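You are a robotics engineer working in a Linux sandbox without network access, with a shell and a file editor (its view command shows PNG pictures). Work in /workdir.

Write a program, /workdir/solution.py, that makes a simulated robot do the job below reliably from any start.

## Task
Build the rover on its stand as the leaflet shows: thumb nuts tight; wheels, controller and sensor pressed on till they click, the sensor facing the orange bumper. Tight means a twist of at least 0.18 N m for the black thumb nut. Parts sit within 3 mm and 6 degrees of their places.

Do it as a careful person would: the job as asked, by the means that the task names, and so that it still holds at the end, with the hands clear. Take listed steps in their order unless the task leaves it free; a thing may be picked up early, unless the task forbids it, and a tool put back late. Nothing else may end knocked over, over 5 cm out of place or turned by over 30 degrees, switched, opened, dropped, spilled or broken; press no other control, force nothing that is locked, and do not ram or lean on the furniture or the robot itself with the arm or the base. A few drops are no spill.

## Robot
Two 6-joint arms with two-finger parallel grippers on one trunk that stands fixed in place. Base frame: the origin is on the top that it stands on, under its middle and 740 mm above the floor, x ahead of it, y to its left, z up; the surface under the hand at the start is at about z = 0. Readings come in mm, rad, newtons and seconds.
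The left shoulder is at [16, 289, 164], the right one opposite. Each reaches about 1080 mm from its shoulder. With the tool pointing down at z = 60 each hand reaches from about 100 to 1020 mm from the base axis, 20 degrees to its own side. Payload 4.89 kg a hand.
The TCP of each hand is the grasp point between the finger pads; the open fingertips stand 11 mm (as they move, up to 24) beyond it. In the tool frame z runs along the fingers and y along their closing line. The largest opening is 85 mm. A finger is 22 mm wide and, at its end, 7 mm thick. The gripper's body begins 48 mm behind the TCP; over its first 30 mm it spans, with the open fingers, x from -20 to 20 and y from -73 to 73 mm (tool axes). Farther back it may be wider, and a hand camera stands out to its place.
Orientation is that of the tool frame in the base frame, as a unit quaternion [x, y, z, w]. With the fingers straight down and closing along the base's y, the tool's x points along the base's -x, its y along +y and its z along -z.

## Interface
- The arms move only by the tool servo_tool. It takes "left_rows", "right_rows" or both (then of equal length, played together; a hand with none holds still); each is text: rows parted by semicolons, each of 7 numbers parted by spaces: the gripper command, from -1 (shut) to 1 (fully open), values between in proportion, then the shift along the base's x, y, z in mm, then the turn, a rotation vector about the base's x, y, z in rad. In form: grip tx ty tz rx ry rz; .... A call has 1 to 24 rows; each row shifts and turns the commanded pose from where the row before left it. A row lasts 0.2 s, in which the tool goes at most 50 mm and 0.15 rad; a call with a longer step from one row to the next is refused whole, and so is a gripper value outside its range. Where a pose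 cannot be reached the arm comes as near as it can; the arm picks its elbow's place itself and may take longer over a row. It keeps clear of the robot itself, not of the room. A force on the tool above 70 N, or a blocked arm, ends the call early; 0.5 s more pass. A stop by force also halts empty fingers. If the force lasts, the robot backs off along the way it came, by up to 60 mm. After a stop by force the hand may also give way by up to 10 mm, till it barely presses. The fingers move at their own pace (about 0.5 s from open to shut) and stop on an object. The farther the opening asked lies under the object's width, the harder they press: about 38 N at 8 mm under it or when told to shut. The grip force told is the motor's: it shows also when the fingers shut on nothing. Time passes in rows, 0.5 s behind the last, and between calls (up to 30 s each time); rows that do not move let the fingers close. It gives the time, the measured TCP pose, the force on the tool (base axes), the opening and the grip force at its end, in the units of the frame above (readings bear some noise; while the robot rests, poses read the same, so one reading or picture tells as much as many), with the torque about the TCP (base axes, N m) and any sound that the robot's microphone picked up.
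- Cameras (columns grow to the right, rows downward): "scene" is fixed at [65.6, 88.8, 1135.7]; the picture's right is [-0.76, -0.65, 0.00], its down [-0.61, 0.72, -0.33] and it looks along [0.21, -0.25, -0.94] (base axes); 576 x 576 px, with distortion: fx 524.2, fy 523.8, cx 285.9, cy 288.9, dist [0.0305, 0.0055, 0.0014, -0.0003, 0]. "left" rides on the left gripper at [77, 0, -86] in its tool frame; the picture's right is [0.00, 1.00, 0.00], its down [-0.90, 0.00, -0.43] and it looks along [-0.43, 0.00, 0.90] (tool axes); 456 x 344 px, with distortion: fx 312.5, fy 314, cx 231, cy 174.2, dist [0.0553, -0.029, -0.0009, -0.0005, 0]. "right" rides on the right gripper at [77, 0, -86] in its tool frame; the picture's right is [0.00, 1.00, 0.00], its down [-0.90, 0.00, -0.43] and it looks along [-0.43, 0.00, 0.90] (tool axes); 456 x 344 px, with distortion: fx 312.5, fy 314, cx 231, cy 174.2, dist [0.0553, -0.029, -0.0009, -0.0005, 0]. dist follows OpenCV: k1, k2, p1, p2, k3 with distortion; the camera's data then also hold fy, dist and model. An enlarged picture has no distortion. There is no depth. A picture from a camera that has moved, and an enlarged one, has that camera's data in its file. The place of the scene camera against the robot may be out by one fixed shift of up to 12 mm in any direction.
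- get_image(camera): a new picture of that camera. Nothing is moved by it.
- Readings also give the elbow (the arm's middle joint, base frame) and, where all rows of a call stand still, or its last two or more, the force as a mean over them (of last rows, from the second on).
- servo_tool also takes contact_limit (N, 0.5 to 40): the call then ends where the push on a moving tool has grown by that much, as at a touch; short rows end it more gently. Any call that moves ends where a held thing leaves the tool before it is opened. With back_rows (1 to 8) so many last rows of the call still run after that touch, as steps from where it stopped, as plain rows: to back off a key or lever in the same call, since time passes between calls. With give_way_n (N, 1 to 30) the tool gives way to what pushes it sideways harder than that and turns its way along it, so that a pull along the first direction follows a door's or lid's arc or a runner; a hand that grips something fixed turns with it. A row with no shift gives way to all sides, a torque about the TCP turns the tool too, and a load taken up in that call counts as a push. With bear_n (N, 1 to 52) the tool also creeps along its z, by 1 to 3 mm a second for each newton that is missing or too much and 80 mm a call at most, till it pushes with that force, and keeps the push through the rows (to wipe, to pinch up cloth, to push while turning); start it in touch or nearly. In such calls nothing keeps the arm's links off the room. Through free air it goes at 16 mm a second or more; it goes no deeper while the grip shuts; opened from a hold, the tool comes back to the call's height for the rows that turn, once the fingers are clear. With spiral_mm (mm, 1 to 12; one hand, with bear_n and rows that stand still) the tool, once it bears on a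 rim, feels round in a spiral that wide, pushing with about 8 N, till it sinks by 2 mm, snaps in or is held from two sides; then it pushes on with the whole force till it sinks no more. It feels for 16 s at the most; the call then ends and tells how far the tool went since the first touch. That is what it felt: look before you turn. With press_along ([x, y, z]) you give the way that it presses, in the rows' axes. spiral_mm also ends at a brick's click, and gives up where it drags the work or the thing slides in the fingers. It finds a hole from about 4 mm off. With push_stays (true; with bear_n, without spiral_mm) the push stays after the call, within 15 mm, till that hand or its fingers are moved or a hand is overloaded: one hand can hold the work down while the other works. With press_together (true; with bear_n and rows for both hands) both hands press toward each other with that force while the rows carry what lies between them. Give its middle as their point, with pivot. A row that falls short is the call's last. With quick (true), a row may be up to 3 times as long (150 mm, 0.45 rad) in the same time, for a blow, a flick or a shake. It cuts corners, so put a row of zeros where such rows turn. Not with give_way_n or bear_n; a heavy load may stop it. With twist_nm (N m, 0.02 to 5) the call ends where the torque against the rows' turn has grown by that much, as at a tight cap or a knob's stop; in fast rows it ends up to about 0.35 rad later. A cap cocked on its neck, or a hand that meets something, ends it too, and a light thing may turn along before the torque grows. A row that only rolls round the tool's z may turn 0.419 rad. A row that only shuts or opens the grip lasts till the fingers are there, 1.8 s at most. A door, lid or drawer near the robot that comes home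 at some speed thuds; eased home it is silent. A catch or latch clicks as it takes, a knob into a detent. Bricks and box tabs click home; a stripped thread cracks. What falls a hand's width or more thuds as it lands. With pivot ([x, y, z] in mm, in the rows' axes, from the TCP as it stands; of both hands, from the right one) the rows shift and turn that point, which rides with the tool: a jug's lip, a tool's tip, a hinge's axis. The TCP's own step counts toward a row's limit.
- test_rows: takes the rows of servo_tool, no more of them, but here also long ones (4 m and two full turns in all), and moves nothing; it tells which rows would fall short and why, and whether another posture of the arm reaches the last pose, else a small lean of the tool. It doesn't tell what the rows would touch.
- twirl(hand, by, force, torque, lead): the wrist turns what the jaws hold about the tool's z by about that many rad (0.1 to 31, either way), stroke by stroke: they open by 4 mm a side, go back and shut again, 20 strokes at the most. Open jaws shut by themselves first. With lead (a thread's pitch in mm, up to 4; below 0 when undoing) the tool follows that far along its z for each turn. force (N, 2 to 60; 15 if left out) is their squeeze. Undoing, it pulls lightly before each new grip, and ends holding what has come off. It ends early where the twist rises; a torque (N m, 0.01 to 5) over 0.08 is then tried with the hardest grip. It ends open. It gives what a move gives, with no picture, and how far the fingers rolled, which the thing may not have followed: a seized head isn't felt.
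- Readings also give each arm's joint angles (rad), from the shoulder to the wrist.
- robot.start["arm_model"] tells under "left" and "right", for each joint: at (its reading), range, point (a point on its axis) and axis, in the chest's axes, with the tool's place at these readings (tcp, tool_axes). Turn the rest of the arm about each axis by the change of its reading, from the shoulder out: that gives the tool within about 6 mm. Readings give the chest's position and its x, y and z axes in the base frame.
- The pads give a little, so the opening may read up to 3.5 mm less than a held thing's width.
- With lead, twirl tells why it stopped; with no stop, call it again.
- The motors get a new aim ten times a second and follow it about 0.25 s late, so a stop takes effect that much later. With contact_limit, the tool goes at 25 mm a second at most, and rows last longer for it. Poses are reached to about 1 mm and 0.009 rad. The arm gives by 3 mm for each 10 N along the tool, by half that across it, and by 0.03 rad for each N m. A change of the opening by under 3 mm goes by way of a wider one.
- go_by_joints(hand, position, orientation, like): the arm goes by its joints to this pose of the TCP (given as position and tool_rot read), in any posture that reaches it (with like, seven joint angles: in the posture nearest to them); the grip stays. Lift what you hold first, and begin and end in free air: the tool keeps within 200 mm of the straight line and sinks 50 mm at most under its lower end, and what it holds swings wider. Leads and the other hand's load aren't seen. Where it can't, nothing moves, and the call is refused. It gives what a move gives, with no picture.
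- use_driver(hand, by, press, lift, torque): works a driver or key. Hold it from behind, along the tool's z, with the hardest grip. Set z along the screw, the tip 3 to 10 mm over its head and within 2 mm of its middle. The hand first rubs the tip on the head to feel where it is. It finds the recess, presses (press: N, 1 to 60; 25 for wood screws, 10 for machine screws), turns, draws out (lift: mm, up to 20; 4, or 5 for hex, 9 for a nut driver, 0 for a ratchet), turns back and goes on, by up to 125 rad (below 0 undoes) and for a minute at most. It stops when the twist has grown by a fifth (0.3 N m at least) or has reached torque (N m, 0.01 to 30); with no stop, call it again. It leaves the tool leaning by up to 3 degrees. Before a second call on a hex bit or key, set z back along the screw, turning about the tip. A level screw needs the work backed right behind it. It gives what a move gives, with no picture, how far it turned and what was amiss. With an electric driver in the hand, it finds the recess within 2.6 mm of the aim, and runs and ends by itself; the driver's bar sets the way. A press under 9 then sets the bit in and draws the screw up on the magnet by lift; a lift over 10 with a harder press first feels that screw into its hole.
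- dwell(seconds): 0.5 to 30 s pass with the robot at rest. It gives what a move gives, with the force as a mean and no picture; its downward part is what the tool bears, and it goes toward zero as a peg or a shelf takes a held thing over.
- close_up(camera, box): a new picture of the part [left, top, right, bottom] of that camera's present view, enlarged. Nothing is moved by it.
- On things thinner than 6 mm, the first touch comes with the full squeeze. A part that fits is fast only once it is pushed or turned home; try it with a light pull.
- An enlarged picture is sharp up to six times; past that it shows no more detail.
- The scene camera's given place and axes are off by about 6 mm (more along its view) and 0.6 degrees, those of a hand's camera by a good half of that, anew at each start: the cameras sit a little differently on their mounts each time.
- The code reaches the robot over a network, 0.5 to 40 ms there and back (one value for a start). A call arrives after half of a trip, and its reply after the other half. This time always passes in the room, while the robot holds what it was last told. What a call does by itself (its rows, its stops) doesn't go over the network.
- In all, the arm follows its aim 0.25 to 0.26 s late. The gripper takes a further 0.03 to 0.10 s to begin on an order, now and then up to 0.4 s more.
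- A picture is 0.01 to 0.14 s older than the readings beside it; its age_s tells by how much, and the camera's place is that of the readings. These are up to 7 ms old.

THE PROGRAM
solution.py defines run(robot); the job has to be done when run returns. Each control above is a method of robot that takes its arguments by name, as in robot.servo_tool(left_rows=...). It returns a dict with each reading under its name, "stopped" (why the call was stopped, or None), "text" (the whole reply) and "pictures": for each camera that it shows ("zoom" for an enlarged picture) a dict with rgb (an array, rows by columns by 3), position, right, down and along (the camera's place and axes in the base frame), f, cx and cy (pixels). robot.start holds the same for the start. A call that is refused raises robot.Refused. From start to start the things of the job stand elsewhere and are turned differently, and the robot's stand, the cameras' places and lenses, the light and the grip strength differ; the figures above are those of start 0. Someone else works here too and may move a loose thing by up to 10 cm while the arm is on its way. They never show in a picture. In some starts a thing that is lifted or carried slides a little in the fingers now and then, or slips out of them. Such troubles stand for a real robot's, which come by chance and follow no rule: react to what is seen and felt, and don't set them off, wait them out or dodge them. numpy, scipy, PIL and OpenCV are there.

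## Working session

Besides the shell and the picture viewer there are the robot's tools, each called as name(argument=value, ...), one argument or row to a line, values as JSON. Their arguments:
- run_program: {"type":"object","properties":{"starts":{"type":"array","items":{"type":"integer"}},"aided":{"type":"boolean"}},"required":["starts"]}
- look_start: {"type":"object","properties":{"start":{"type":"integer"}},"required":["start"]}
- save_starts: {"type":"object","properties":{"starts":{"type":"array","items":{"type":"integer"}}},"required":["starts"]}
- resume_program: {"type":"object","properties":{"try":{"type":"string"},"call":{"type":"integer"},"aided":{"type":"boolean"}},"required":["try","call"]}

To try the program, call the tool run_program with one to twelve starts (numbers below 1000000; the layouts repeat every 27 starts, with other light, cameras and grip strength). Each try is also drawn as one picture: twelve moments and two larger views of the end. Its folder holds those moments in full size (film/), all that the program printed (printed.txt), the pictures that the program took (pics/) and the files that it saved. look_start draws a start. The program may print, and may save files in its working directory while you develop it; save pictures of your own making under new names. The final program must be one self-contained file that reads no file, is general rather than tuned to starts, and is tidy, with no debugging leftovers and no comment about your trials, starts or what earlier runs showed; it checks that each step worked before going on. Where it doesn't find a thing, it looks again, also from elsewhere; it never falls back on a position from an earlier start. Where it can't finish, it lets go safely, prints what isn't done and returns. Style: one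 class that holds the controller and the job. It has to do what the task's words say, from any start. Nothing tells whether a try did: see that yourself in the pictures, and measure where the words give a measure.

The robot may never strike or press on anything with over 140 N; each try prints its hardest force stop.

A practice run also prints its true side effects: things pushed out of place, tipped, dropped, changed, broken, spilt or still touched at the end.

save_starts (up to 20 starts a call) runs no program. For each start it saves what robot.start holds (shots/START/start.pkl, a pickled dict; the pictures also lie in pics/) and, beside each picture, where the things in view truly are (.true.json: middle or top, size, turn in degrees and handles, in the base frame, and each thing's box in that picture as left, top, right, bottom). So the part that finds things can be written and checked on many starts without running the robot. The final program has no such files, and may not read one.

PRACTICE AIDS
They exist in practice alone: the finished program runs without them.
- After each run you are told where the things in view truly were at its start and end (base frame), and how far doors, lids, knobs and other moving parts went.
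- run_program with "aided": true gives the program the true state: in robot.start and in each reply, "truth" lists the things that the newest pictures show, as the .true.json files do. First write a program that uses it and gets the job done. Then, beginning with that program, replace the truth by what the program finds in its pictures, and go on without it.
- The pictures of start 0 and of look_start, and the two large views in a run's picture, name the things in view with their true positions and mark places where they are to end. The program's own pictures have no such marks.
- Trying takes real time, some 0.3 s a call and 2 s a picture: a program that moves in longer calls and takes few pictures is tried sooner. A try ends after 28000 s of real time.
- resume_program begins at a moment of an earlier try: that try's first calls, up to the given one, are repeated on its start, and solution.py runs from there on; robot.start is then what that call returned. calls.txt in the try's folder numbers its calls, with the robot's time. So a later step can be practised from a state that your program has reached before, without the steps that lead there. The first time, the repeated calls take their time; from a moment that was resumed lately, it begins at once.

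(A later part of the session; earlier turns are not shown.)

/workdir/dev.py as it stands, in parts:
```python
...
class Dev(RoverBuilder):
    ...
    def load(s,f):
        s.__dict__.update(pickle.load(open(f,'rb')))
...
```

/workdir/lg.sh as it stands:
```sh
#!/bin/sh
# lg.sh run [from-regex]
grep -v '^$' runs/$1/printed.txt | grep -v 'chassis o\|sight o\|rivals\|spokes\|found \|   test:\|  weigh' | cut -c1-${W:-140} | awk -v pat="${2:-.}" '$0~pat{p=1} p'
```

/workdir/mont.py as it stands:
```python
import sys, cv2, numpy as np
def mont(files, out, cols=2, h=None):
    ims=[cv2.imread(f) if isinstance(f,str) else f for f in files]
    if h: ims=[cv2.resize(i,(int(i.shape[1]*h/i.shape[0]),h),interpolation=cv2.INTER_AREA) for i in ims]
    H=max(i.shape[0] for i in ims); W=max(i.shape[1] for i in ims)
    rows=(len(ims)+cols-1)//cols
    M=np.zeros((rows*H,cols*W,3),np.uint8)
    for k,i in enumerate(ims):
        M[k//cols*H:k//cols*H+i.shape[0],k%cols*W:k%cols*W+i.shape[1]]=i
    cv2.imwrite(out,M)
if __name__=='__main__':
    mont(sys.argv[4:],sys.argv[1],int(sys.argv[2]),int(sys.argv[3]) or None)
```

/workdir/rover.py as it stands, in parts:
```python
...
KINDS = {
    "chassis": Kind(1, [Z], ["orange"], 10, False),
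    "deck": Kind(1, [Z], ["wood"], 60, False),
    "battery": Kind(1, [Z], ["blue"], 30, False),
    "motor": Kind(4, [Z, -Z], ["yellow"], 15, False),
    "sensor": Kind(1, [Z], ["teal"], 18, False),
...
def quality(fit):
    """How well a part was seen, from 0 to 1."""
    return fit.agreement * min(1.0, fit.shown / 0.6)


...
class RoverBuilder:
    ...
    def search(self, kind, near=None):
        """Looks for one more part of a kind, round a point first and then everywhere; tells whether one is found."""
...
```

run_program(
  starts=[54,56,57,58,59,60,61,62,64,65,66,67],
)

```text
start 54: the simulator could not run this start; take another

start 56: the simulator could not run this start; take another

start 57: the program ran to its end; ended at 528 s after 528 calls; force stops 0; side effects: none; picture: runs/023_start57/film.png
truly, at the start (base frame, mm): yellow gear motor middle [159.0, 37.0, 11.0], turned -36.0 degrees; yellow gear motor middle [271.0, 44.0, 11.0], turned -151.0 degrees; yellow gear motor middle [128.0, -126.0, 11.0], turned 31.0 degrees; yellow gear motor middle [357.0, -147.0, 11.0], turned -156.0 degrees; blue battery pack middle [403.0, 290.0, 10.0], turned -30.0 degrees; wooden deck middle [422.0, -356.0, 26.0], turned 15.0 degrees; white spacer middle [260.0, 391.0, 12.0], turned 70.0 degrees; white spacer middle [182.0, 232.0, 12.0], turned 94.0 degrees; white spacer middle [378.0, 95.0, 12.0], turned -137.0 degrees; white spacer middle [415.0, 151.0, 12.0], turned 60.0 degrees; rover wheel middle [315.0, 145.0, 34.0], turned -4.0 degrees; rover wheel middle [319.0, 205.0, 34.0], turned 176.0 degrees; rover wheel middle [277.0, -325.0, 34.0], turned -22.0 degrees; rover wheel middle [254.0, -381.0, 34.0], turned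 158.0 degrees; black thumb nut middle [108.0, -222.0, 9.0], turned 24.0 degrees; black thumb nut middle [483.0, -179.0, 9.0], turned -103.0 degrees
truly, at the end (base frame, mm): yellow gear motor middle [255.0, 5.0, 55.0], turned -1.0 degrees; yellow gear motor middle [346.0, -107.0, 55.0], turned -178.0 degrees; yellow gear motor middle [255.0, -107.0, 55.0], turned 0.0 degrees; yellow gear motor middle [320.0, -75.0, 59.0], turned -173.0 degrees; blue battery pack middle [301.0, -51.0, 54.0], turned -90.0 degrees; wooden deck middle [422.0, -356.0, 26.0], turned 15.0 degrees; white spacer middle [182.0, 232.0, 12.0], turned 94.0 degrees; white spacer middle [378.0, 95.0, 12.0], turned -137.0 degrees; white spacer middle [415.0, 151.0, 12.0], turned 60.0 degrees; rover wheel middle [315.0, 145.0, 34.0], turned -4.0 degrees; rover wheel middle [319.0, 205.0, 34.0], turned 176.0 degrees; black thumb nut middle [483.0, -179.0, 9.0], turned -103.0 degrees; black thumb nut middle [442.0, -129.0, 9.0], turned 37.0 degrees; distance sensor middle [69.0, 72.0, 14.0], turned -79.0 degrees; small stock bin middle [350.0, -580.0, 35.0], turned -90.0 degrees; small stock bin middle [350.0, 480.0, 35.0], turned -90.0 degrees

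start 58: the simulator could not run this start; take another

start 59: the simulator could not run this start; take another

start 60: the simulator could not run this start; take another

start 61: the simulator could not run this start; take another

start 62: the simulator could not run this start; take another

start 64: the simulator could not run this start; take another

start 65: the simulator could not run this start; take another

start 66: the simulator could not run this start; take another

start 67: the simulator could not run this start; take another
```

```bash
cd /workdir; df -h /workdir /tmp | cat; free -m; du -sh runs; ls -d runs/023*; for d in runs/023_start54 runs/023_start58; do ls $d $d/pics 2>/dev/null | head -20 | tr '\n' ' '; echo; tail -3 $d/calls.txt; grep -v '^$' $d/printed.txt | tail -5; done; ps aux --sort=-rss | head -8 | cut -c1-200
```

```text
Filesystem      Size  Used Avail Use% Mounted on
/dev/vda        252G  5.2G   76G   7% /
/dev/vda        252G  5.2G   76G   7% /
               total        used        free      shared  buff/cache   available
Mem:            3987         381        3052          13         803        3605
Swap:              0           0           0
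3.8G	runs
runs/023_start54
runs/023_start56
runs/023_start57
runs/023_start58
runs/023_start59
runs/023_start60
runs/023_start61
runs/023_start62
runs/023_start64
runs/023_start65
runs/023_start66
runs/023_start67
runs/023_start54: loc10.pkl loc14.pkl loc18.pkl loc22.pkl loc30.pkl loc42.pkl loc48.pkl o001.jpg o002.jpg o003.jpg o004.jpg o005.jpg o006.jpg o007.jpg o008.jpg o009.jpg o010.jpg o011.jpg o012.jpg 
[712]    in gap -1.1 [-88.6 -33.8  38.8] F [-1.8, 2.6, 5.8] T [0.03, -0.03, 0.0] o 14.7 35.3
[716]   seat o64 a0.90 s0.97 [-0.42  0.16 -0.06] [-0.41 -0.69 -0.  ]
[716] DONE front left spacer
[716] PLAN spacer left cost 2.2 from [479. 172.  12.] lean 0 0 roll -6 84 tcp [ 0.  -0.  25.8] w 15 29 23
[723]   sight o65 a0.94 s1.00 [-0.55  0.05 -0.02] [-0.09 -0.09 -0.  ]
runs/023_start58: o001.jpg o002.jpg o003.jpg o004.jpg o005.jpg o006.jpg o007.jpg o008.jpg o009.jpg o010.jpg o011.jpg o012.jpg o013.jpg o014.jpg o015.jpg o016.jpg o017.jpg o018.jpg o019.jpg 
[636]   chassis o47 a0.89 s0.35 [-0.48 -0.17 -0.  ] [ 0.    0.   -0.18]
   #550 stop: stopped in row 2 (right hand): the force on the tool changed by as much as was asked; the commanded pose now l
[642]    touch gap 6.4 [-88.1  34.   62.7] F [1.7, -0.4, 0.4] T [0.0, -0.09, 0.0] o 25.2 22.5
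[643]    bear gap 6.3 [-88.1  34.2  62.6] F [1.8, -5.3, 3.6] T [-0.06, -0.05, -0.03] o 25.2 23.0
[648]    started [0.12 0.81 5.35] gap 5.7 [-87.7  33.5  62. ] F [7.4, -5.8, 4.3] T [-0.15, -0.15, 0.02] o 25.2 22.3
USER       PID %CPU %MEM    VSZ   RSS TTY      STAT START   TIME COMMAND
root         1  0.4  0.3  69288 14140 ?        S<Ll 17:12   1:27 /process_api --firecracker-init --addr 0.0.0.0:2024 --max-ws-buffer-size 32768 --block-local-connections --log-vsock-port 5002 --contro
agent     6019  0.0  0.1   7112  4228 ?        R    22:55   0:00 ps aux --sort=-rss
agent      446  0.0  0.0   6060  3524 ?        Ss   17:12   0:00 bash /dev/fd/3
agent     6021  0.0  0.0   7696  3328 ?        S    22:55   0:00 cut -c1-200
agent     6020  0.0  0.0   7696  3312 ?        S    22:55   0:00 head -8
agent     5998  0.0  0.0   6060  3260 ?        S    22:55   0:00 bash /dev/fd/3tail: cannot open 'runs/023_start54/calls.txt' for reading: No such file or directory
tail: cannot open 'runs/023_start58/calls.txt' for reading: No such file or directory
```

```bash
cd /workdir && ./lg.sh 023_start57 'DONE rear left motor' | cut -c1-130 | tail -30
```

```text
[349] DONE rear left motor
[355] PLAN motor right cost 4.4 from [ 356. -143.   11.] lean 20 20 roll 15 -32 tcp [-17.   -7.4  20.4] w 18.7 32.7 22.7
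[360] PLAN motor right cost 15.8 from [ 354. -141.   10.] lean 60 30 roll -56 71 tcp [  0.   17.4 -10. ] w 63 77 71
[381]   grip o31 a0.86 s0.96 [0.93 0.13 0.17] [-0.01  0.23  0.44]
[386] PLAN motor right cost 9.2 from [ 545. -255.   10.] lean 0 0 roll -33 55 tcp [-17.   17.7  -0. ] w 18.7 32.7 26.7
[403]   grip o33 a0.88 s0.94 [ 0.49 -0.14  0.13] [-0.    0.15 -0.27]
[408] PLAN motor right cost 5.7 from [ 545. -255.   10.] lean 30 60 roll -44 -67 tcp [ 0.  13.9  8. ] w 63 77 71
[424]   grip o35 a0.90 s0.93 [-0.15  0.08  0.84] [-0.17  1.    0.04]
[429] PLAN motor right cost 1.1 from [ 545. -255.   11.] lean 0 0 roll -4 138 tcp [-17.    0.   17.7] w 18.7 32.7 26.7
[447] FORCED DROP motor [ 345. -196.   43.]
A motor is not where it should be; looking for it.
[450] SEARCH motor [ 341.51 -186.04   49.93]
[463]   locate motor o37 [ 351.   -198.56    9.98   -0.17   -0.06  -36.87] up [ 0. -0.  1.] a0.85 s1.00 300
[463] PLAN motor right cost 0.7 from [ 351. -199.   11.] lean 0 0 roll -55 -42 tcp [-17.    0.   17.7] w 18.7 32.7 26.7
[485] FORCED DROP motor [337. -91.  97.]
A motor is not where it should be; looking for it.
[488] SEARCH motor [337.45 -46.31  97.35]
[517]   locate motor o41 [318.78 -80.3   60.66 -96.79 -16.17  -7.33] up [ 0.25 -0.96 -0.14] a0.87 s0.99 272
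[517] FAILED rear right motor
[517] SAVED fail call 526
cpu 65.630217476
```

```bash
cd /workdir && python3 mont.py /tmp/m.jpg 3 340 runs/023_start57/o04[123].jpg; grep -h 'FORCED OFF\|started\|spiral\|RETEST' runs/023_start*/printed.txt | cut -c1-110 | head -40
```

```text
[630]    spiral gap 3.4 [27.8 50.2 29.1] F [-0.4, -1.2, 1.6] T [-0.04, -0.01, -0.04] o 18.9 35.9
[654]    spiral gap 3.0 [29.4 50.1 28.7] F [-0.8, -0.7, 1.1] T [0.0, -0.04, -0.04] o 18.9 35.3
[588]    started [-0.95  0.46  5.01] gap 5.3 [-89.2 -33.5  61.7] F [3.4, -2.9, 6.6] T [-0.04, 0.03, 0.04] o 25
[479] FORCED OFFSET [ 1.1  -2.87  0.  ]
[486]    started [-0.96  1.09  4.96] gap 5.2 [-88.2 -33.9  61.1] F [-7.0, -8.1, 5.0] T [-0.13, -0.03, 0.02] o 
[648]    started [0.12 0.81 5.35] gap 5.7 [-87.7  33.5  62. ] F [7.4, -5.8, 4.3] T [-0.15, -0.15, 0.02] o 25.2
[545]    started [ 1.06 -1.4   3.32] gap 3.8 [-88.3 -36.1  59.2] F [-0.8, -5.6, 3.4] T [-0.03, -0.06, 0.04] o 
[478]    spiral gap 2.8 [ 29.3 -52.7  30.9] F [-1.0, 2.3, 1.7] T [0.06, 0.03, 0.02] o 18.8 43.8
[508]    spiral gap 2.6 [ 27.8 -51.3  30.7] F [-0.3, -1.4, 6.7] T [0.02, -0.11, -0.07] o 18.8 43.4
[534]    spiral gap 2.2 [ 26.9 -51.4  30.3] F [-1.0, 2.6, 10.9] T [0.22, -0.09, 0.07] o 18.8 43.7
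[611]    spiral gap 4.0 [29.2 50.5 29.4] F [-1.3, 1.6, 1.8] T [0.0, -0.02, 0.04] o 18.7 44.0
[641]    spiral gap 3.5 [26.2 50.1 28.2] F [10.2, 14.1, 6.0] T [0.25, -0.25, 0.16] o 18.7 44.3
[611]    started [-1.23  1.59  4.38] gap 4.7 [-90.9 -31.   60.6] F [2.9, -3.0, 4.3] T [-0.09, -0.12, 0.0] o 25
[510] FORCED OFFSET [2.21 0.92 0.  ]
[517]    started [ 0.09 -0.05  4.57] gap 4.8 [-89.  -33.6  61.8] F [2.4, 2.5, 3.7] T [0.05, -0.03, 0.02] o 25.
[340]    spiral gap 15.6 [-96.8 -28.2  61.1] F [0.2, 0.7, 0.1] T [0.02, 0.04, -0.01] o 14.1 35.4
[365]    spiral gap 15.5 [-98.4 -29.2  60.9] F [0.2, -1.1, -0.3] T [0.04, 0.04, 0.01] o 14.1 36.2
[384]    spiral gap 1.4 [-108.1  -24.1   46.6] F [-0.8, -0.4, 0.9] T [0.01, 0.02, 0.0] o 14.1 35.7
[603]    started [ 0.94 -1.44  4.83] gap 4.8 [-89.  -35.6  61.4] F [-5.7, 4.4, 5.5] T [0.14, 0.12, 0.05] o 26.
[513] FORCED OFFSET [-2.45 -0.65  0.  ]
[521]    started [-1.23  1.89  6.35] gap 6.6 [-89.4 -32.5  63.1] F [5.1, 12.8, 4.1] T [0.3, -0.08, 0.0] o 25.2
[684] FORCED OFFSET [-2.47  1.17  0.  ]
[692]    started [-0.16 -0.79  3.78] gap 3.8 [-90.3  33.1  59.6] F [-12.4, 16.4, 5.9] T [0.3, 0.19, 0.03] o 25
[550] FORCED OFFSET [-0.38 -1.84  0.  ]
[558]    started [-0.72  0.42  4.79] gap 5.1 [-89.1 -32.5  61.2] F [0.3, -8.4, 3.1] T [-0.24, 0.06, 0.03] o 25
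```

View /tmp/m.jpg

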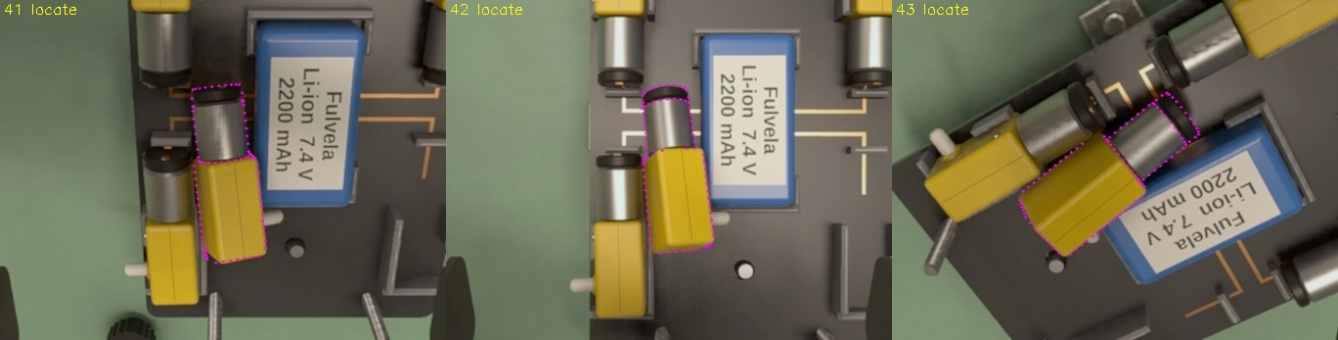

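```bash
cd /workdir && for f in $(grep -l 'spiral gap' runs/023_start*/printed.txt); do echo == $f; grep -v '^$' $f | grep -v 'weigh\|test:\|found\|A motor\|sight o' | grep -B4 -A3 'spiral gap' | cut -c1-125; done | sed 's/  */ /g' | head -120
```

```text
== runs/023_start54/printed.txt
[607] grip o54 a0.87 s0.50 [ 3.22 0.4 -3.45] [ 0.09 -2.49 -0.09]
[607] chassis o55 a0.78 s0.43 [0.53 0.64 0. ] [0. 0. 0.]
[617] in gap 4.6 [29.9 49.5 30.3] F [-3.5, -0.2, 1.6] T [-0.01, 0.01, -0.02] o 18.9 35.6
 #596 stop: stopped in row 1 (right hand): it sank and bears again, or is held from two sides; the commanded pose is now t
[630] spiral gap 3.4 [27.8 50.2 29.1] F [-0.4, -1.2, 1.6] T [-0.04, -0.01, -0.04] o 18.9 35.9
[633] grip o56 a0.84 s0.52 [-0.01 -0.01 0.01] [ 0.02 -0.12 0.01]
[633] chassis o57 a0.77 s0.42 [-0.14 0.52 0. ] [0. 0. 0.04]
[641] in gap 4.3 [30.7 49.7 30. ] F [-1.0, -0.1, 0.8] T [0.01, -0.03, 0.01] o 18.9 36.0
 #608 stop: stopped in row 1 (right hand): it sank and bears again, or is held from two sides; the commanded pose is now t
[654] spiral gap 3.0 [29.4 50.1 28.7] F [-0.8, -0.7, 1.1] T [0.0, -0.04, -0.04] o 18.9 35.3
[657] grip o58 a0.93 s0.53 [-2.41 -0.19 3.83] [ 0.06 -4.69 -0.04]
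[657] chassis o59 a0.79 s0.42 [0.41 0.95 0. ] [ 0. 0. -0.02]
[666] in gap 2.4 [30.3 50. 33.3] F [0.6, -0.6, -0.2] T [0.01, 0.01, 0.01] o 18.9 35.5
== runs/023_start60/printed.txt
[455] grip o34 a0.89 s0.92 [-0.1 -0.54 0. ] [-0.05 0.01 -0.04]
[455] chassis o35 a0.84 s0.32 [-0.6 0.52 -0. ] [-0. 0. 0.12]
[466] in gap 3.5 [ 28.5 -52. 31.6] F [0.8, 0.2, -0.3] T [0.02, 0.02, 0.0] o 18.8 43.9
 #456 stop: stopped in row 1 (left hand): it sank and bears again, or is held from two sides; the commanded pose is now th
[478] spiral gap 2.8 [ 29.3 -52.7 30.9] F [-1.0, 2.3, 1.7] T [0.06, 0.03, 0.02] o 18.8 43.8
[481] grip o36 a0.88 s0.92 [-0.04 -0.05 0.01] [-0.05 -0.01 0.07]
[481] chassis o37 a0.86 s0.32 [ 0.57 -0.04 -0. ] [-0. 0. 0.05]
[491] in gap 3.3 [ 29.1 -51. 31.4] F [-1.4, 0.4, 2.1] T [0.03, 0.02, -0.03] o 18.8 44.0
[508] spiral gap 2.6 [ 27.8 -51.3 30.7] F [-0.3, -1.4, 6.7] T [0.02, -0.11, -0.07] o 18.8 43.4
[511] grip o38 a0.89 s0.92 [-0.02 0.02 0.01] [-0.05 0.08 -0.05]
[511] chassis o39 a0.88 s0.32 [ 0.09 0.49 -0.01] [-0. 0. 0.13]
[517] in gap 3.2 [ 28.7 -51. 31.3] F [-0.6, -0.1, 2.6] T [0.03, -0.01, 0.02] o 18.8 44.2
[534] spiral gap 2.2 [ 26.9 -51.4 30.3] F [-1.0, 2.6, 10.9] T [0.22, -0.09, 0.07] o 18.8 43.7
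[539] seat o40 a0.97 s1.00 [-0.88 0.09 -0.63] [-0.15 0.31 -1.26]
[539] DONE rear left motor
[539] PLAN motor left cost 0.9 from [400. 110. 11.] lean 0 0 roll 88 46 tcp [-17. 0. 17.7] w 18.7 32.7 26.7
--
[594] grip o46 a0.88 s0.46 [ 1.43 -0.15 -4.98] [-0.03 -3.43 0.03]
[594] chassis o47 a0.83 s0.52 [-0.47 -0.06 0. ] [ 0. -0. -0.03]
[605] in gap 4.0 [29.2 52.1 29.4] F [-0.6, -0.5, 0.8] T [-0.02, -0.01, -0.02] o 18.7 44.1
 #546 stop: stopped in row 1 (right hand): it sank and bears again, or is held from two sides; the commanded pose is now t
[611] spiral gap 4.0 [29.2 50.5 29.4] F [-1.3, 1.6, 1.8] T [0.0, -0.02, 0.04] o 18.7 44.0
[614] grip o48 a0.87 s0.48 [ 0.23 -0.18 -1.51] [-0.06 -3.3 0.14]
[614] chassis o49 a0.88 s0.46 [0.03 0.05 0. ] [ 0. 0. -0.12]
[624] in gap 4.4 [29.8 52.1 29.1] F [-1.4, -0.5, 0.5] T [-0.01, -0.04, 0.01] o 18.7 44.2
[641] spiral gap 3.5 [26.2 50.1 28.2] F [10.2, 14.1, 6.0] T [0.25, -0.25, 0.16] o 18.7 44.3
 #566 stop: stopped in row 2 (right hand): the force on the tool changed by as much as was asked; the commanded pose now l
[647] seat o50 a0.85 s1.00 [-1.14 -0.72 -0.12] [0.17 0.72 0.78]
[648] SEARCH motor [296.96 -0.39 54.78]
== runs/023_start65/printed.txt
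[318] grip o24 a0.89 s0.81 [-7.57 -0.65 10.9 ] [-0.04 12.68 0.02]
[318] chassis o25 a0.80 s0.51 [ 0.3 -0.44 0. ] [ 0. -0. 0.06]
[329] in gap 21.8 [-103.6 -25.4 67.3] F [0.3, 0.2, 1.4] T [0.02, -0.01, -0.01] o 14.1 36.0
 #354 stop: stopped in row 1 (right hand): it sank and bears again, or is held from two sides; the commanded pose is now t
[340] spiral gap 15.6 [-96.8 -28.2 61.1] F [0.2, 0.7, 0.1] T [0.02, 0.04, -0.01] o 14.1 35.4
[344] grip o26 a0.87 s0.81 [-0.81 0.01 -0.02] [-0. -0.21 0. ]
[344] chassis o27 a0.83 s0.66 [ 0.58 -0.06 0.01] [ 0. -0. 0.03]
[354] in gap 21.0 [-103.4 -25.6 66.4] F [-0.7, 0.5, -1.2] T [-0.02, 0.02, 0.02] o 14.1 35.5
 #372 stop: stopped in row 1 (right hand): it sank and bears again, or is held from two sides; the commanded pose is now t
[365] spiral gap 15.5 [-98.4 -29.2 60.9] F [0.2, -1.1, -0.3] T [0.04, 0.04, 0.01] o 14.1 36.2
[368] grip o28 a0.80 s0.81 [-0.24 0.01 -0.07] [ 0. 0.1 -0. ]
[368] chassis o29 a0.82 s0.65 [ 0.6 -0.72 0.01] [ 0. -0. 0.11]
[379] in gap 19.5 [-105.2 -24.3 64.7] F [-0.5, 0.5, 0.9] T [0.02, -0.03, -0.02] o 14.1 36.1
 #390 stop: stopped in row 1 (right hand): it sank and bears again, or is held from two sides; the commanded pose is now t
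[384] spiral gap 1.4 [-108.1 -24.1 46.6] F [-0.8, -0.4, 0.9] T [0.01, 0.02, 0.0] o 14.1 35.7
[387] seat o30 a0.70 s0.75 [-2.78 1.2 0.59] [ 0.04 -0.56 0.01]
A spacer is not where it should be; looking for it.
[389] SEARCH spacer [213.03 15.17 55.12]
```

```bash
cd /workdir && python3 mont.py /tmp/m.jpg 3 340 runs/023_start54/o054.jpg runs/023_start54/o058.jpg runs/023_start60/o046.jpg runs/023_start60/o034.jpg runs/023_start65/o024.jpg runs/023_start65/o030.jpg; for s in 54:o54 60:o46 60:o34 65:o24; do grep -v '^$' runs/023_start${s%:*}/printed.txt | grep -v 'weigh\|test:' | grep -B5 "grip ${s#*:} " | grep 'PLAN\|sight\|locate\|stop' | cut -c1-140; echo; done;  ./lg.sh 023_start60 '648. SEARCH' | head -8; ./lg.sh 023_start54 '666.*in gap' | head -5
```

```text
[561] PLAN motor right cost 6.6 from [339. 121.  10.] lean 45 45 roll -125 -66 tcp [ 0.  14.2 14.2] w 63 77 71
[568]   sight o51 a0.92 s1.00 [ 1.88  0.55 -0.07] [ 0.01  0.   -0.09]
[591] PLAN motor right cost 0.7 from [340. 120.  11.] lean 0 0 roll 41 -42 tcp [-17.    0.   17.7] w 18.7 32.7 26.7
[596]   sight o53 a0.68 s1.00 [-0.42 -2.32  0.01] [-0.   -0.01 -0.24]

[563]   locate motor o42 [406.3  106.87   9.82   0.27  -0.98  60.11] up [ 0.02 -0.    1.  ] a0.87 s1.00 298
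[573] PLAN motor right cost 1.0 from [406. 107.  11.] lean 0 0 roll 16 -46 tcp [-17.    0.   17.7] w 18.7 32.7 26.7
[579]   sight o45 a0.87 s1.00 [ 1.01 -1.39 -0.03] [-0.04  0.03 -0.04]

[428]   locate motor o30 [ 164.43 -142.08   10.32  173.49   42.24    0.34] up [-0.    0.03 -1.  ] a0.89 s0.91 289
[428] PLAN motor left cost 4.0 from [ 164. -142.   11.] lean 0 0 roll -85 -126 tcp [-17.    0.  -17.7] w 18.7 24.7 26.7
[440]   sight o33 a0.91 s1.00 [ 0.14  0.57 -0.04] [-0.    0.01  0.11]

[292] PLAN spacer right cost 2.2 from [ 338. -146.   12.] lean 0 0 roll -1 -84 tcp [-0.  -0.  25.8] w 15 29 23
[302]   sight o23 a0.94 s1.00 [ 0.92 -0.8  -0.04] [ 0.03 -0.07 -0.  ]

[648] SEARCH motor [296.96  -0.39  54.78]
[662]   locate motor o51 [295.79  -1.11  54.75  -0.73   0.45   0.22] up [-0.01 -0.01  1.  ] a0.88 s1.00 341
[662] PLAN motor right cost 1.7 from [296.  -1.  55.] lean 0 0 roll -46 -46 tcp [-17.    0.   21.7] w 18.7 32.7 26.7
[682]    in gap -0.1 [26.1 50.2 31.7] F [-0.3, 3.1, 4.5] T [0.05, -0.07, 0.05] o 18.8 43.5
[686]   seat o55 a0.86 s1.00 [-1.08 -0.61 -0.23] [-0.01  0.52  1.24]
[686] DONE rear right motor
[696] PLAN spacer left cost 2.3 from [382. 248.  12.] lean 0 0 roll -2 33 tcp [-0.   0.  25.8] w 15 29 23
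[666]    in gap 2.4 [30.3 50.  33.3] F [0.6, -0.6, -0.2] T [0.01, 0.01, 0.01] o 18.9 35.5
[670]   seat o60 a0.88 s1.00 [ 0.18  0.28 -0.04] [-0.05  0.81 -0.39]
[670] DONE rear right motor
[678] PLAN spacer left cost 2.3 from [223. 206.  12.] lean 0 0 roll 1 28 tcp [-0.   0.  25.8] w 15 29 23
[701]   grip o62 a0.92 s0.85 [-0.96 -0.36  2.84] [-0.11 -0.73 -0.  ]
```

View /tmp/m.jpg

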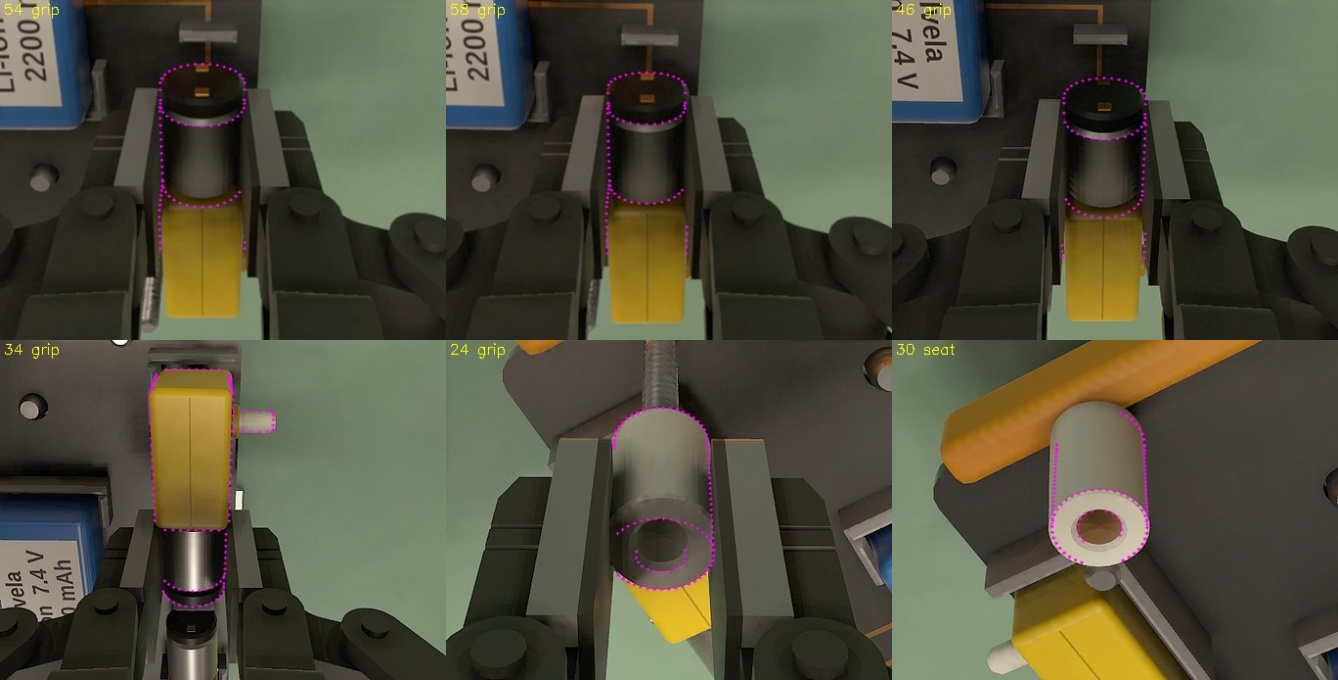

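```bash
cd /workdir && cat > t26.py <<'EOF'
import glob,re,numpy as np
n=0
for f in sorted(glob.glob('runs/02[0123]*/printed.txt')):
    L=[l for l in open(f) if l.strip()]; kind=''; first=False
    for i,l in enumerate(L):
        if 'PLAN' in l: kind=l.split()[2]; lean=re.search(r'lean (\d+ \d+)',l).group(1); first=True
        m=re.search(r'grip (o\d+) a([\d.]+) s([\d.]+) \[(.*?)\] \[(.*?)\]',l)
        if m and first:
            first=False; n+=1; d=np.array(m.group(4).split(),float); r=np.array(m.group(5).split(),float)
            if np.linalg.norm(d)>1.6 or abs(r).max()>1.5 or float(m.group(2))<.72:
                nxt=next((re.search(r'(in|touch) gap [-\d.]+|PLAN|SEARCH',x).group(0) for x in L[i+1:] if re.search(r'(in|touch) gap|PLAN|SEARCH',x)),'')
                print(f[5:16],kind,lean,m.group(1),m.group(2),m.group(3),d.round(1),round(r[1],1),nxt)
print(n)
EOF
python3 t26.py | sed 's/  */ /g'
```

```text
020_start1/ wheel 15 0 o57 0.64 0.96 [0.1 0.1 0.1] -0.0 in gap -2.3
021_start0/ motor 0 0 o10 0.88 0.76 [-2.5 -0. 2.1] -5.7 in gap 2.2
021_start0/ motor 25 25 o14 0.78 0.63 [-3.1 0.5 3.2] -3.4 PLAN
021_start0/ deck 0 0 o44 0.92 0.48 [ 1.1 -0.2 2.4] 2.2 in gap 0.2
021_start0/ nut 0 0 o48 0.98 0.78 [ 0.1 -0.1 -2.8] -0.0 touch gap 5.6
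021_start11 motor 30 30 o12 0.96 0.89 [ 1.2 -0.1 4.9] 1.6 PLAN
021_start2/ motor 20 20 o21 0.80 0.41 [-2.7 0. 2.3] -5.1 PLAN
021_start2/ motor 0 0 o24 0.85 0.53 [-2.4 0.3 2.7] -5.0 in gap 2.4
021_start2/ spacer 0 0 o32 0.92 0.68 [-2.5 0.2 3.2] 1.7 in gap -1.8
021_start2/ spacer 0 0 o44 0.88 0.64 [-1.4 -0.5 1.6] -0.5 in gap -1.5
021_start2/ deck 2 0 o122 0.93 0.41 [ 0.4 0.3 -2. ] 1.0 in gap 0.2
021_start2/ nut 0 0 o130 0.96 0.78 [ 0. 0.3 -4.3] 0.8 touch gap 6.6
021_start2/ nut 34 47 o142 0.94 0.92 [-1.8 0.3 1.4] 6.5 PLAN
021_start2/ nut 30 60 o154 0.62 0.86 [1.4 0.4 2. ] -25.4 PLAN
021_start2/ nut 30 60 o162 0.71 0.88 [-0.4 0.4 0.9] 10.8 PLAN
021_start2/ nut 13 15 o178 0.82 0.83 [ 0.6 0.6 -0.4] -18.1 PLAN
021_start3/ motor 0 0 o22 0.91 0.40 [-0.4 -0. 0.1] -4.7 in gap 0.4
021_start3/ spacer 0 0 o32 0.89 0.72 [-1. -0.3 2. ] -0.5 in gap -1.7
021_start3/ spacer 30 30 o44 0.89 0.90 [-1.9 -0.4 2.6] 0.7 in gap -2.8
021_start3/ nut 0 0 o52 0.97 0.79 [-0.4 -0.1 -1.9] -0.1 touch gap 5.7
021_start6/ motor 0 0 o53 0.90 0.62 [-1.6 -0.4 0.7] -5.0 in gap 3.1
021_start6/ spacer 0 0 o73 0.91 0.82 [-2.1 -0.4 3.2] 0.8 in gap -2.6
021_start8/ motor 20 20 o13 0.87 0.46 [-1.2 -0.4 1.3] -4.8 in gap 3.3
021_start8/ nut 1 0 o163 0.93 0.86 [ 1.4 -0.3 -1.4] 0.1 touch gap 15.7
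022_start27 motor 0 0 o14 0.89 0.62 [-1.8 -0.1 3.4] 2.2 in gap -2.3
022_start28 battery 3 0 o6 0.97 0.94 [-2. -0.2 -1.5] -3.3 in gap -0.5
022_start28 motor 15 15 o53 0.83 0.69 [-2.3 -0.1 3. ] -3.9 in gap 2.0
022_start28 nut 60 30 o112 0.88 0.89 [-1. -0.6 2.2] 0.0 PLAN
022_start28 nut 47 45 o114 0.93 0.92 [-0.7 -0.4 3.3] -2.6 PLAN
022_start28 sensor 0 0 o132 0.92 0.89 [-0.4 -0.1 1.8] -0.9 PLAN
022_start28 sensor 0 0 o144 0.96 0.86 [-0.2 -0.2 3.1] 0.6 in gap 7.5
022_start29 spacer 0 0 o30 0.89 0.67 [-1.3 -0.2 1.5] -0.7 in gap -1.6
022_start30 motor 20 20 o14 0.90 0.44 [-2. 0.4 0.7] -4.6 in gap -0.7
022_start30 spacer 0 0 o24 0.95 0.86 [-1.8 0.4 3. ] 0.3 in gap -2.1
022_start30 spacer 30 30 o36 0.99 0.93 [-2.2 -0.3 2.7] -2.0 in gap -2.5
022_start31 motor 0 0 o18 0.87 0.58 [1. 0.4 0.8] 4.9 in gap 1.1
022_start32 motor 0 0 o20 0.88 0.57 [-1.3 -0.3 3.1] 2.4 in gap -2.2
022_start32 spacer 0 0 o40 0.87 0.69 [-1.4 -0.3 2.1] -0.7 in gap -1.7
022_start33 motor 0 0 o24 0.90 1.00 [-0.7 -0. 2.3] -0.9 PLAN
022_start33 motor 0 0 o30 0.90 0.55 [-2.3 0. 2.6] -4.9 in gap 1.7
022_start33 motor 0 0 o34 0.92 0.65 [-1.8 0.2 3.2] 2.2 in gap -2.6
022_start33 spacer 0 0 o42 0.93 0.71 [-1.7 0. 2.9] -0.6 in gap -1.6
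022_start33 spacer 0 0 o50 0.90 0.73 [-2.2 0. 3.3] 0.1 in gap -1.9
022_start33 nut 30 30 o74 0.86 0.90 [-1.2 0. 0.6] -1.6 PLAN
022_start33 wheel 15 15 o86 0.93 0.64 [-0.6 0.1 1.8] 0.0 in gap 0.1
022_start33 wheel 30 61 o115 0.99 0.97 [-1.1 0.1 2.4] -0.1 PLAN
022_start34 spacer 0 0 o38 0.95 0.89 [-0.9 -0.3 2.4] -0.9 in gap -1.2
022_start34 spacer 1 0 o46 0.92 0.76 [-1.5 -0.1 2.1] -0.2 in gap 30.0
022_start34 spacer 0 0 o54 0.92 0.81 [-2.1 -0.3 2.7] -0.5 in gap -2.1
022_start34 wheel 33 33 o92 0.94 0.96 [-0.5 -0.2 1. ] 2.8 in gap 1.6
022_start35 motor 23 45 o22 0.98 0.94 [ 0. -0.1 0.3] 3.1 PLAN
022_start35 motor 20 20 o28 0.87 0.55 [-2.6 -0. 1.9] -4.6 in gap -0.9
022_start35 spacer 0 0 o52 0.89 0.59 [-1.9 -0. 2.2] 1.0 PLAN
022_start36 spacer 0 0 o37 0.85 0.69 [ 1.4 -0.2 -0.8] 2.5 in gap 1.0
022_start36 spacer 30 30 o41 0.92 0.79 [-2. -0.2 2.7] -1.2 in gap 31.5
022_start38 motor 0 0 o18 0.92 0.48 [ 0.1 -0.1 2.4] 3.3 in gap -1.7
022_start40 battery 0 0 o6 0.98 0.94 [-1. -0.4 1.2] -0.2 in gap -0.6
022_start40 motor 0 0 o18 0.94 0.63 [-1.4 0.3 2.6] 2.1 in gap -2.5
022_start40 motor 15 15 o26 0.86 0.46 [ 1.3 -0.2 -1.6] -1.2 in gap 1.7
022_start40 spacer 0 0 o34 0.91 0.79 [-1.1 -0.4 2.3] -0.8 in gap -1.9
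022_start40 sensor 0 0 o88 0.93 0.86 [-0.8 -0.4 3.8] -1.7 in gap 0.4
023_start54 battery 0 0 o2 0.94 0.84 [-0.2 0.4 2. ] -0.6 in gap 0.3
023_start54 motor 20 20 o26 0.90 0.44 [-1. -0.4 3.6] 1.8 in gap -2.5
023_start54 motor 30 60 o34 0.98 0.91 [-1.3 0.3 4.3] -1.1 PLAN
023_start54 motor 30 60 o36 0.83 0.93 [-0.8 -0.6 5. ] -9.1 PLAN
023_start54 motor 0 0 o38 0.87 0.55 [-1. -0.4 3.2] 2.9 in gap -2.1
023_start54 motor 0 0 o54 0.87 0.50 [ 3.2 0.4 -3.4] -2.5 in gap 4.6
023_start54 spacer 0 0 o62 0.92 0.85 [-1. -0.4 2.8] -0.7 in gap -1.1
023_start56 motor 0 0 o18 0.89 0.62 [-1.3 0.4 3.8] 2.4 in gap -2.6
023_start56 motor 0 0 o30 0.87 0.59 [-1.9 -0.1 1.2] -5.1 in gap 0.5
023_start56 spacer 0 0 o34 0.92 0.69 [-0.7 0. 2.2] -0.8 in gap -1.4
023_start56 spacer 0 0 o38 0.93 0.77 [-1.3 0.1 2.4] -0.2 in gap -2.0
023_start56 spacer 0 0 o46 0.88 0.79 [-1.7 0.5 2.8] -0.5 in gap -2.1
023_start56 spacer 30 60 o50 0.88 0.66 [-1.6 0.2 3.3] -0.6 in gap 0.1
023_start57 motor 30 60 o24 0.83 0.93 [-1. 0.4 1.6] 0.9 PLAN
023_start58 spacer 0 0 o26 0.94 0.86 [-0.7 0.5 1.7] -1.1 in gap -0.7
023_start59 motor 0 0 o18 0.90 0.62 [-0.1 0.4 1.3] 3.0 in gap -1.2
023_start59 motor 0 0 o26 0.91 0.51 [-2.4 0.1 2. ] -4.8 in gap -2.3
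023_start59 spacer 0 0 o34 0.86 0.86 [-0.6 0.4 2.4] -0.5 in gap -1.1
023_start59 deck 0 0 o46 0.84 0.61 [ 0.2 -0.1 7.2] -0.1 in gap -0.4
023_start60 motor 0 0 o46 0.88 0.46 [ 1.4 -0.2 -5. ] -3.4 in gap 4.0
023_start61 motor 0 0 o32 0.91 0.68 [-1. 0.2 3. ] 1.9 in gap -2.2
023_start61 spacer 0 0 o44 0.90 0.72 [-1.2 0.1 2. ] -0.8 in gap -1.2
023_start62 motor 20 20 o17 0.90 0.50 [-1.8 -0.2 1.5] -5.3 in gap -0.5
023_start64 spacer 0 0 o28 0.91 0.75 [-0.6 -0.2 0.7] -2.4 in gap 0.2
023_start65 motor 15 15 o6 0.87 0.55 [-1.6 -0. 3.2] 2.0 in gap -3.3
023_start65 motor 30 30 o18 0.96 0.92 [-1.6 -0.6 1.7] 1.3 PLAN
023_start65 spacer 0 0 o24 0.89 0.81 [-7.6 -0.6 10.9] 12.7 in gap 21.8
023_start65 spacer 0 0 o39 0.93 0.80 [-2.2 -0.6 3.4] 1.4 in gap -2.6
023_start65 spacer 0 0 o47 0.90 0.70 [-2.2 -0.1 3.8] 1.2 in gap -2.2
023_start66 deck 0 0 o44 0.94 0.45 [1.4 0.1 1.7] 2.0 in gap 0.4
023_start67 motor 0 0 o10 0.88 0.54 [-1.4 0.1 3. ] 3.0 in gap -1.5
023_start67 spacer 15 15 o38 0.94 0.69 [-1.7 -0.3 -0.1] -0.1 in gap -0.8
478
```

```bash
cd /workdir && sed -n 1,20p dv.py; sed -n 33,60p dv.py; python3 - <<'EOF'
import pickle
from dv import *
R=pickle.load(open('/tmp/new.pkl','rb'))
for k in KINDS: print(k,sum(r[1]==k and r[3] is not None and quality(r[3])>.8 for r in R))
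EOF
```

```text
from rover import *
import rover, pickle
from mont import mont
np.set_printoptions(precision=2,suppress=True,linewidth=200)
def mk(p,fix=np.eye(4)):
    R=Rotation.from_matrix(np.array([p['right'],p['down'],p['along']]).T).as_matrix()
    M=np.eye(4); M[:3,:3]=R; M[:3,3]=p['position']
    return View(p['hand'],p['rgb'].astype(np.float32),M@fix,p['f'],p['cx']-.5,p['cy']-.5,None,[])
def overlay(v,items,scale=1.5,text=''):
    im=cv2.resize(np.clip(v.rgb[:,:,::-1],0,255).astype(np.uint8),None,fx=scale,fy=scale,interpolation=cv2.INTER_CUBIC)
    im=(255*(im/255.)**0.7).astype(np.uint8)
    for shape,M in items:
        eye=v.camera[:3,3]; P,N,c=visible_outline(shape,carry(inverse(M),eye),length(eye-M[:3,3])/v.f*7,placed(v.blockers,inverse(M))); P=P[c]
        for u in project(v,carry(M,P)):
            if abs(u).max()<2000: cv2.circle(im,tuple(np.round(((u+.5)*scale-.5)*8).astype(int).tolist()),6,(255,0,255),-1,cv2.LINE_AA,3)
    cv2.putText(im,text,(3,14),0,0.5,(0,255,255),1)
    return im
def show(M): return np.r_[M[:3,3],turn_between(np.eye(4),M)].round(2)
def gain(v):
    w=v.rgb; m=(w[...,1]>1.08*w[...,0])&(w[...,1]>1.1*w[...,2]); return (MAT_COLOUR/np.median(w[m],0)).astype(np.float32)
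def fitdims(items,make,p0,names,reaches=(2,1.2,.8,.6)):
    """items: list of (views,pose). fits shared dims and a pose for each item"""
    p=np.array(p0,float); poses=[M for _,M in items]
    for reach in reaches:
        sh=make(p)
        poses=[fit_pose(vs,sh,M,(1,1,.5,1,1,1),(reach,reach)).pose for (vs,_),M in zip(items,poses)]
        data=[]
        for (vs,_),M in zip(items,poses):
            for v in vs:
                loc,pl,off,_,_=find_edges(v,sh,M,reach)
                d=np.array([abs(distance(s._replace(half=s.half-s.bevel),loc)-s.bevel) for s in sh]); own=d.argmin(0)
                data.append((M,loc,pl,off,own))
        def res(q):
            s2=make(q); out=[]
            for M,loc,pl,off,own in data:
                L=loc.copy()
                for k,(a,b) in enumerate(zip(sh,s2)):
                    m=own==k
                    if m.any(): L[m]=carry(b.frame,carry(inverse(a.frame),loc[m])/a.half*b.half)
                out.append((carry(M,L)*pl).sum(1)-off)
            return np.r_[np.concatenate(out),0.05*(q-p0)]
        p=least_squares(res,p,loss='cauchy',f_scale=reach/4).x
    print(dict(zip(names,p.round(2)))); return p,poses
chassis 0
deck 15
battery 1
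motor 20
sensor 1
controller 3
wheel 11
nut 21
spacer 5
```

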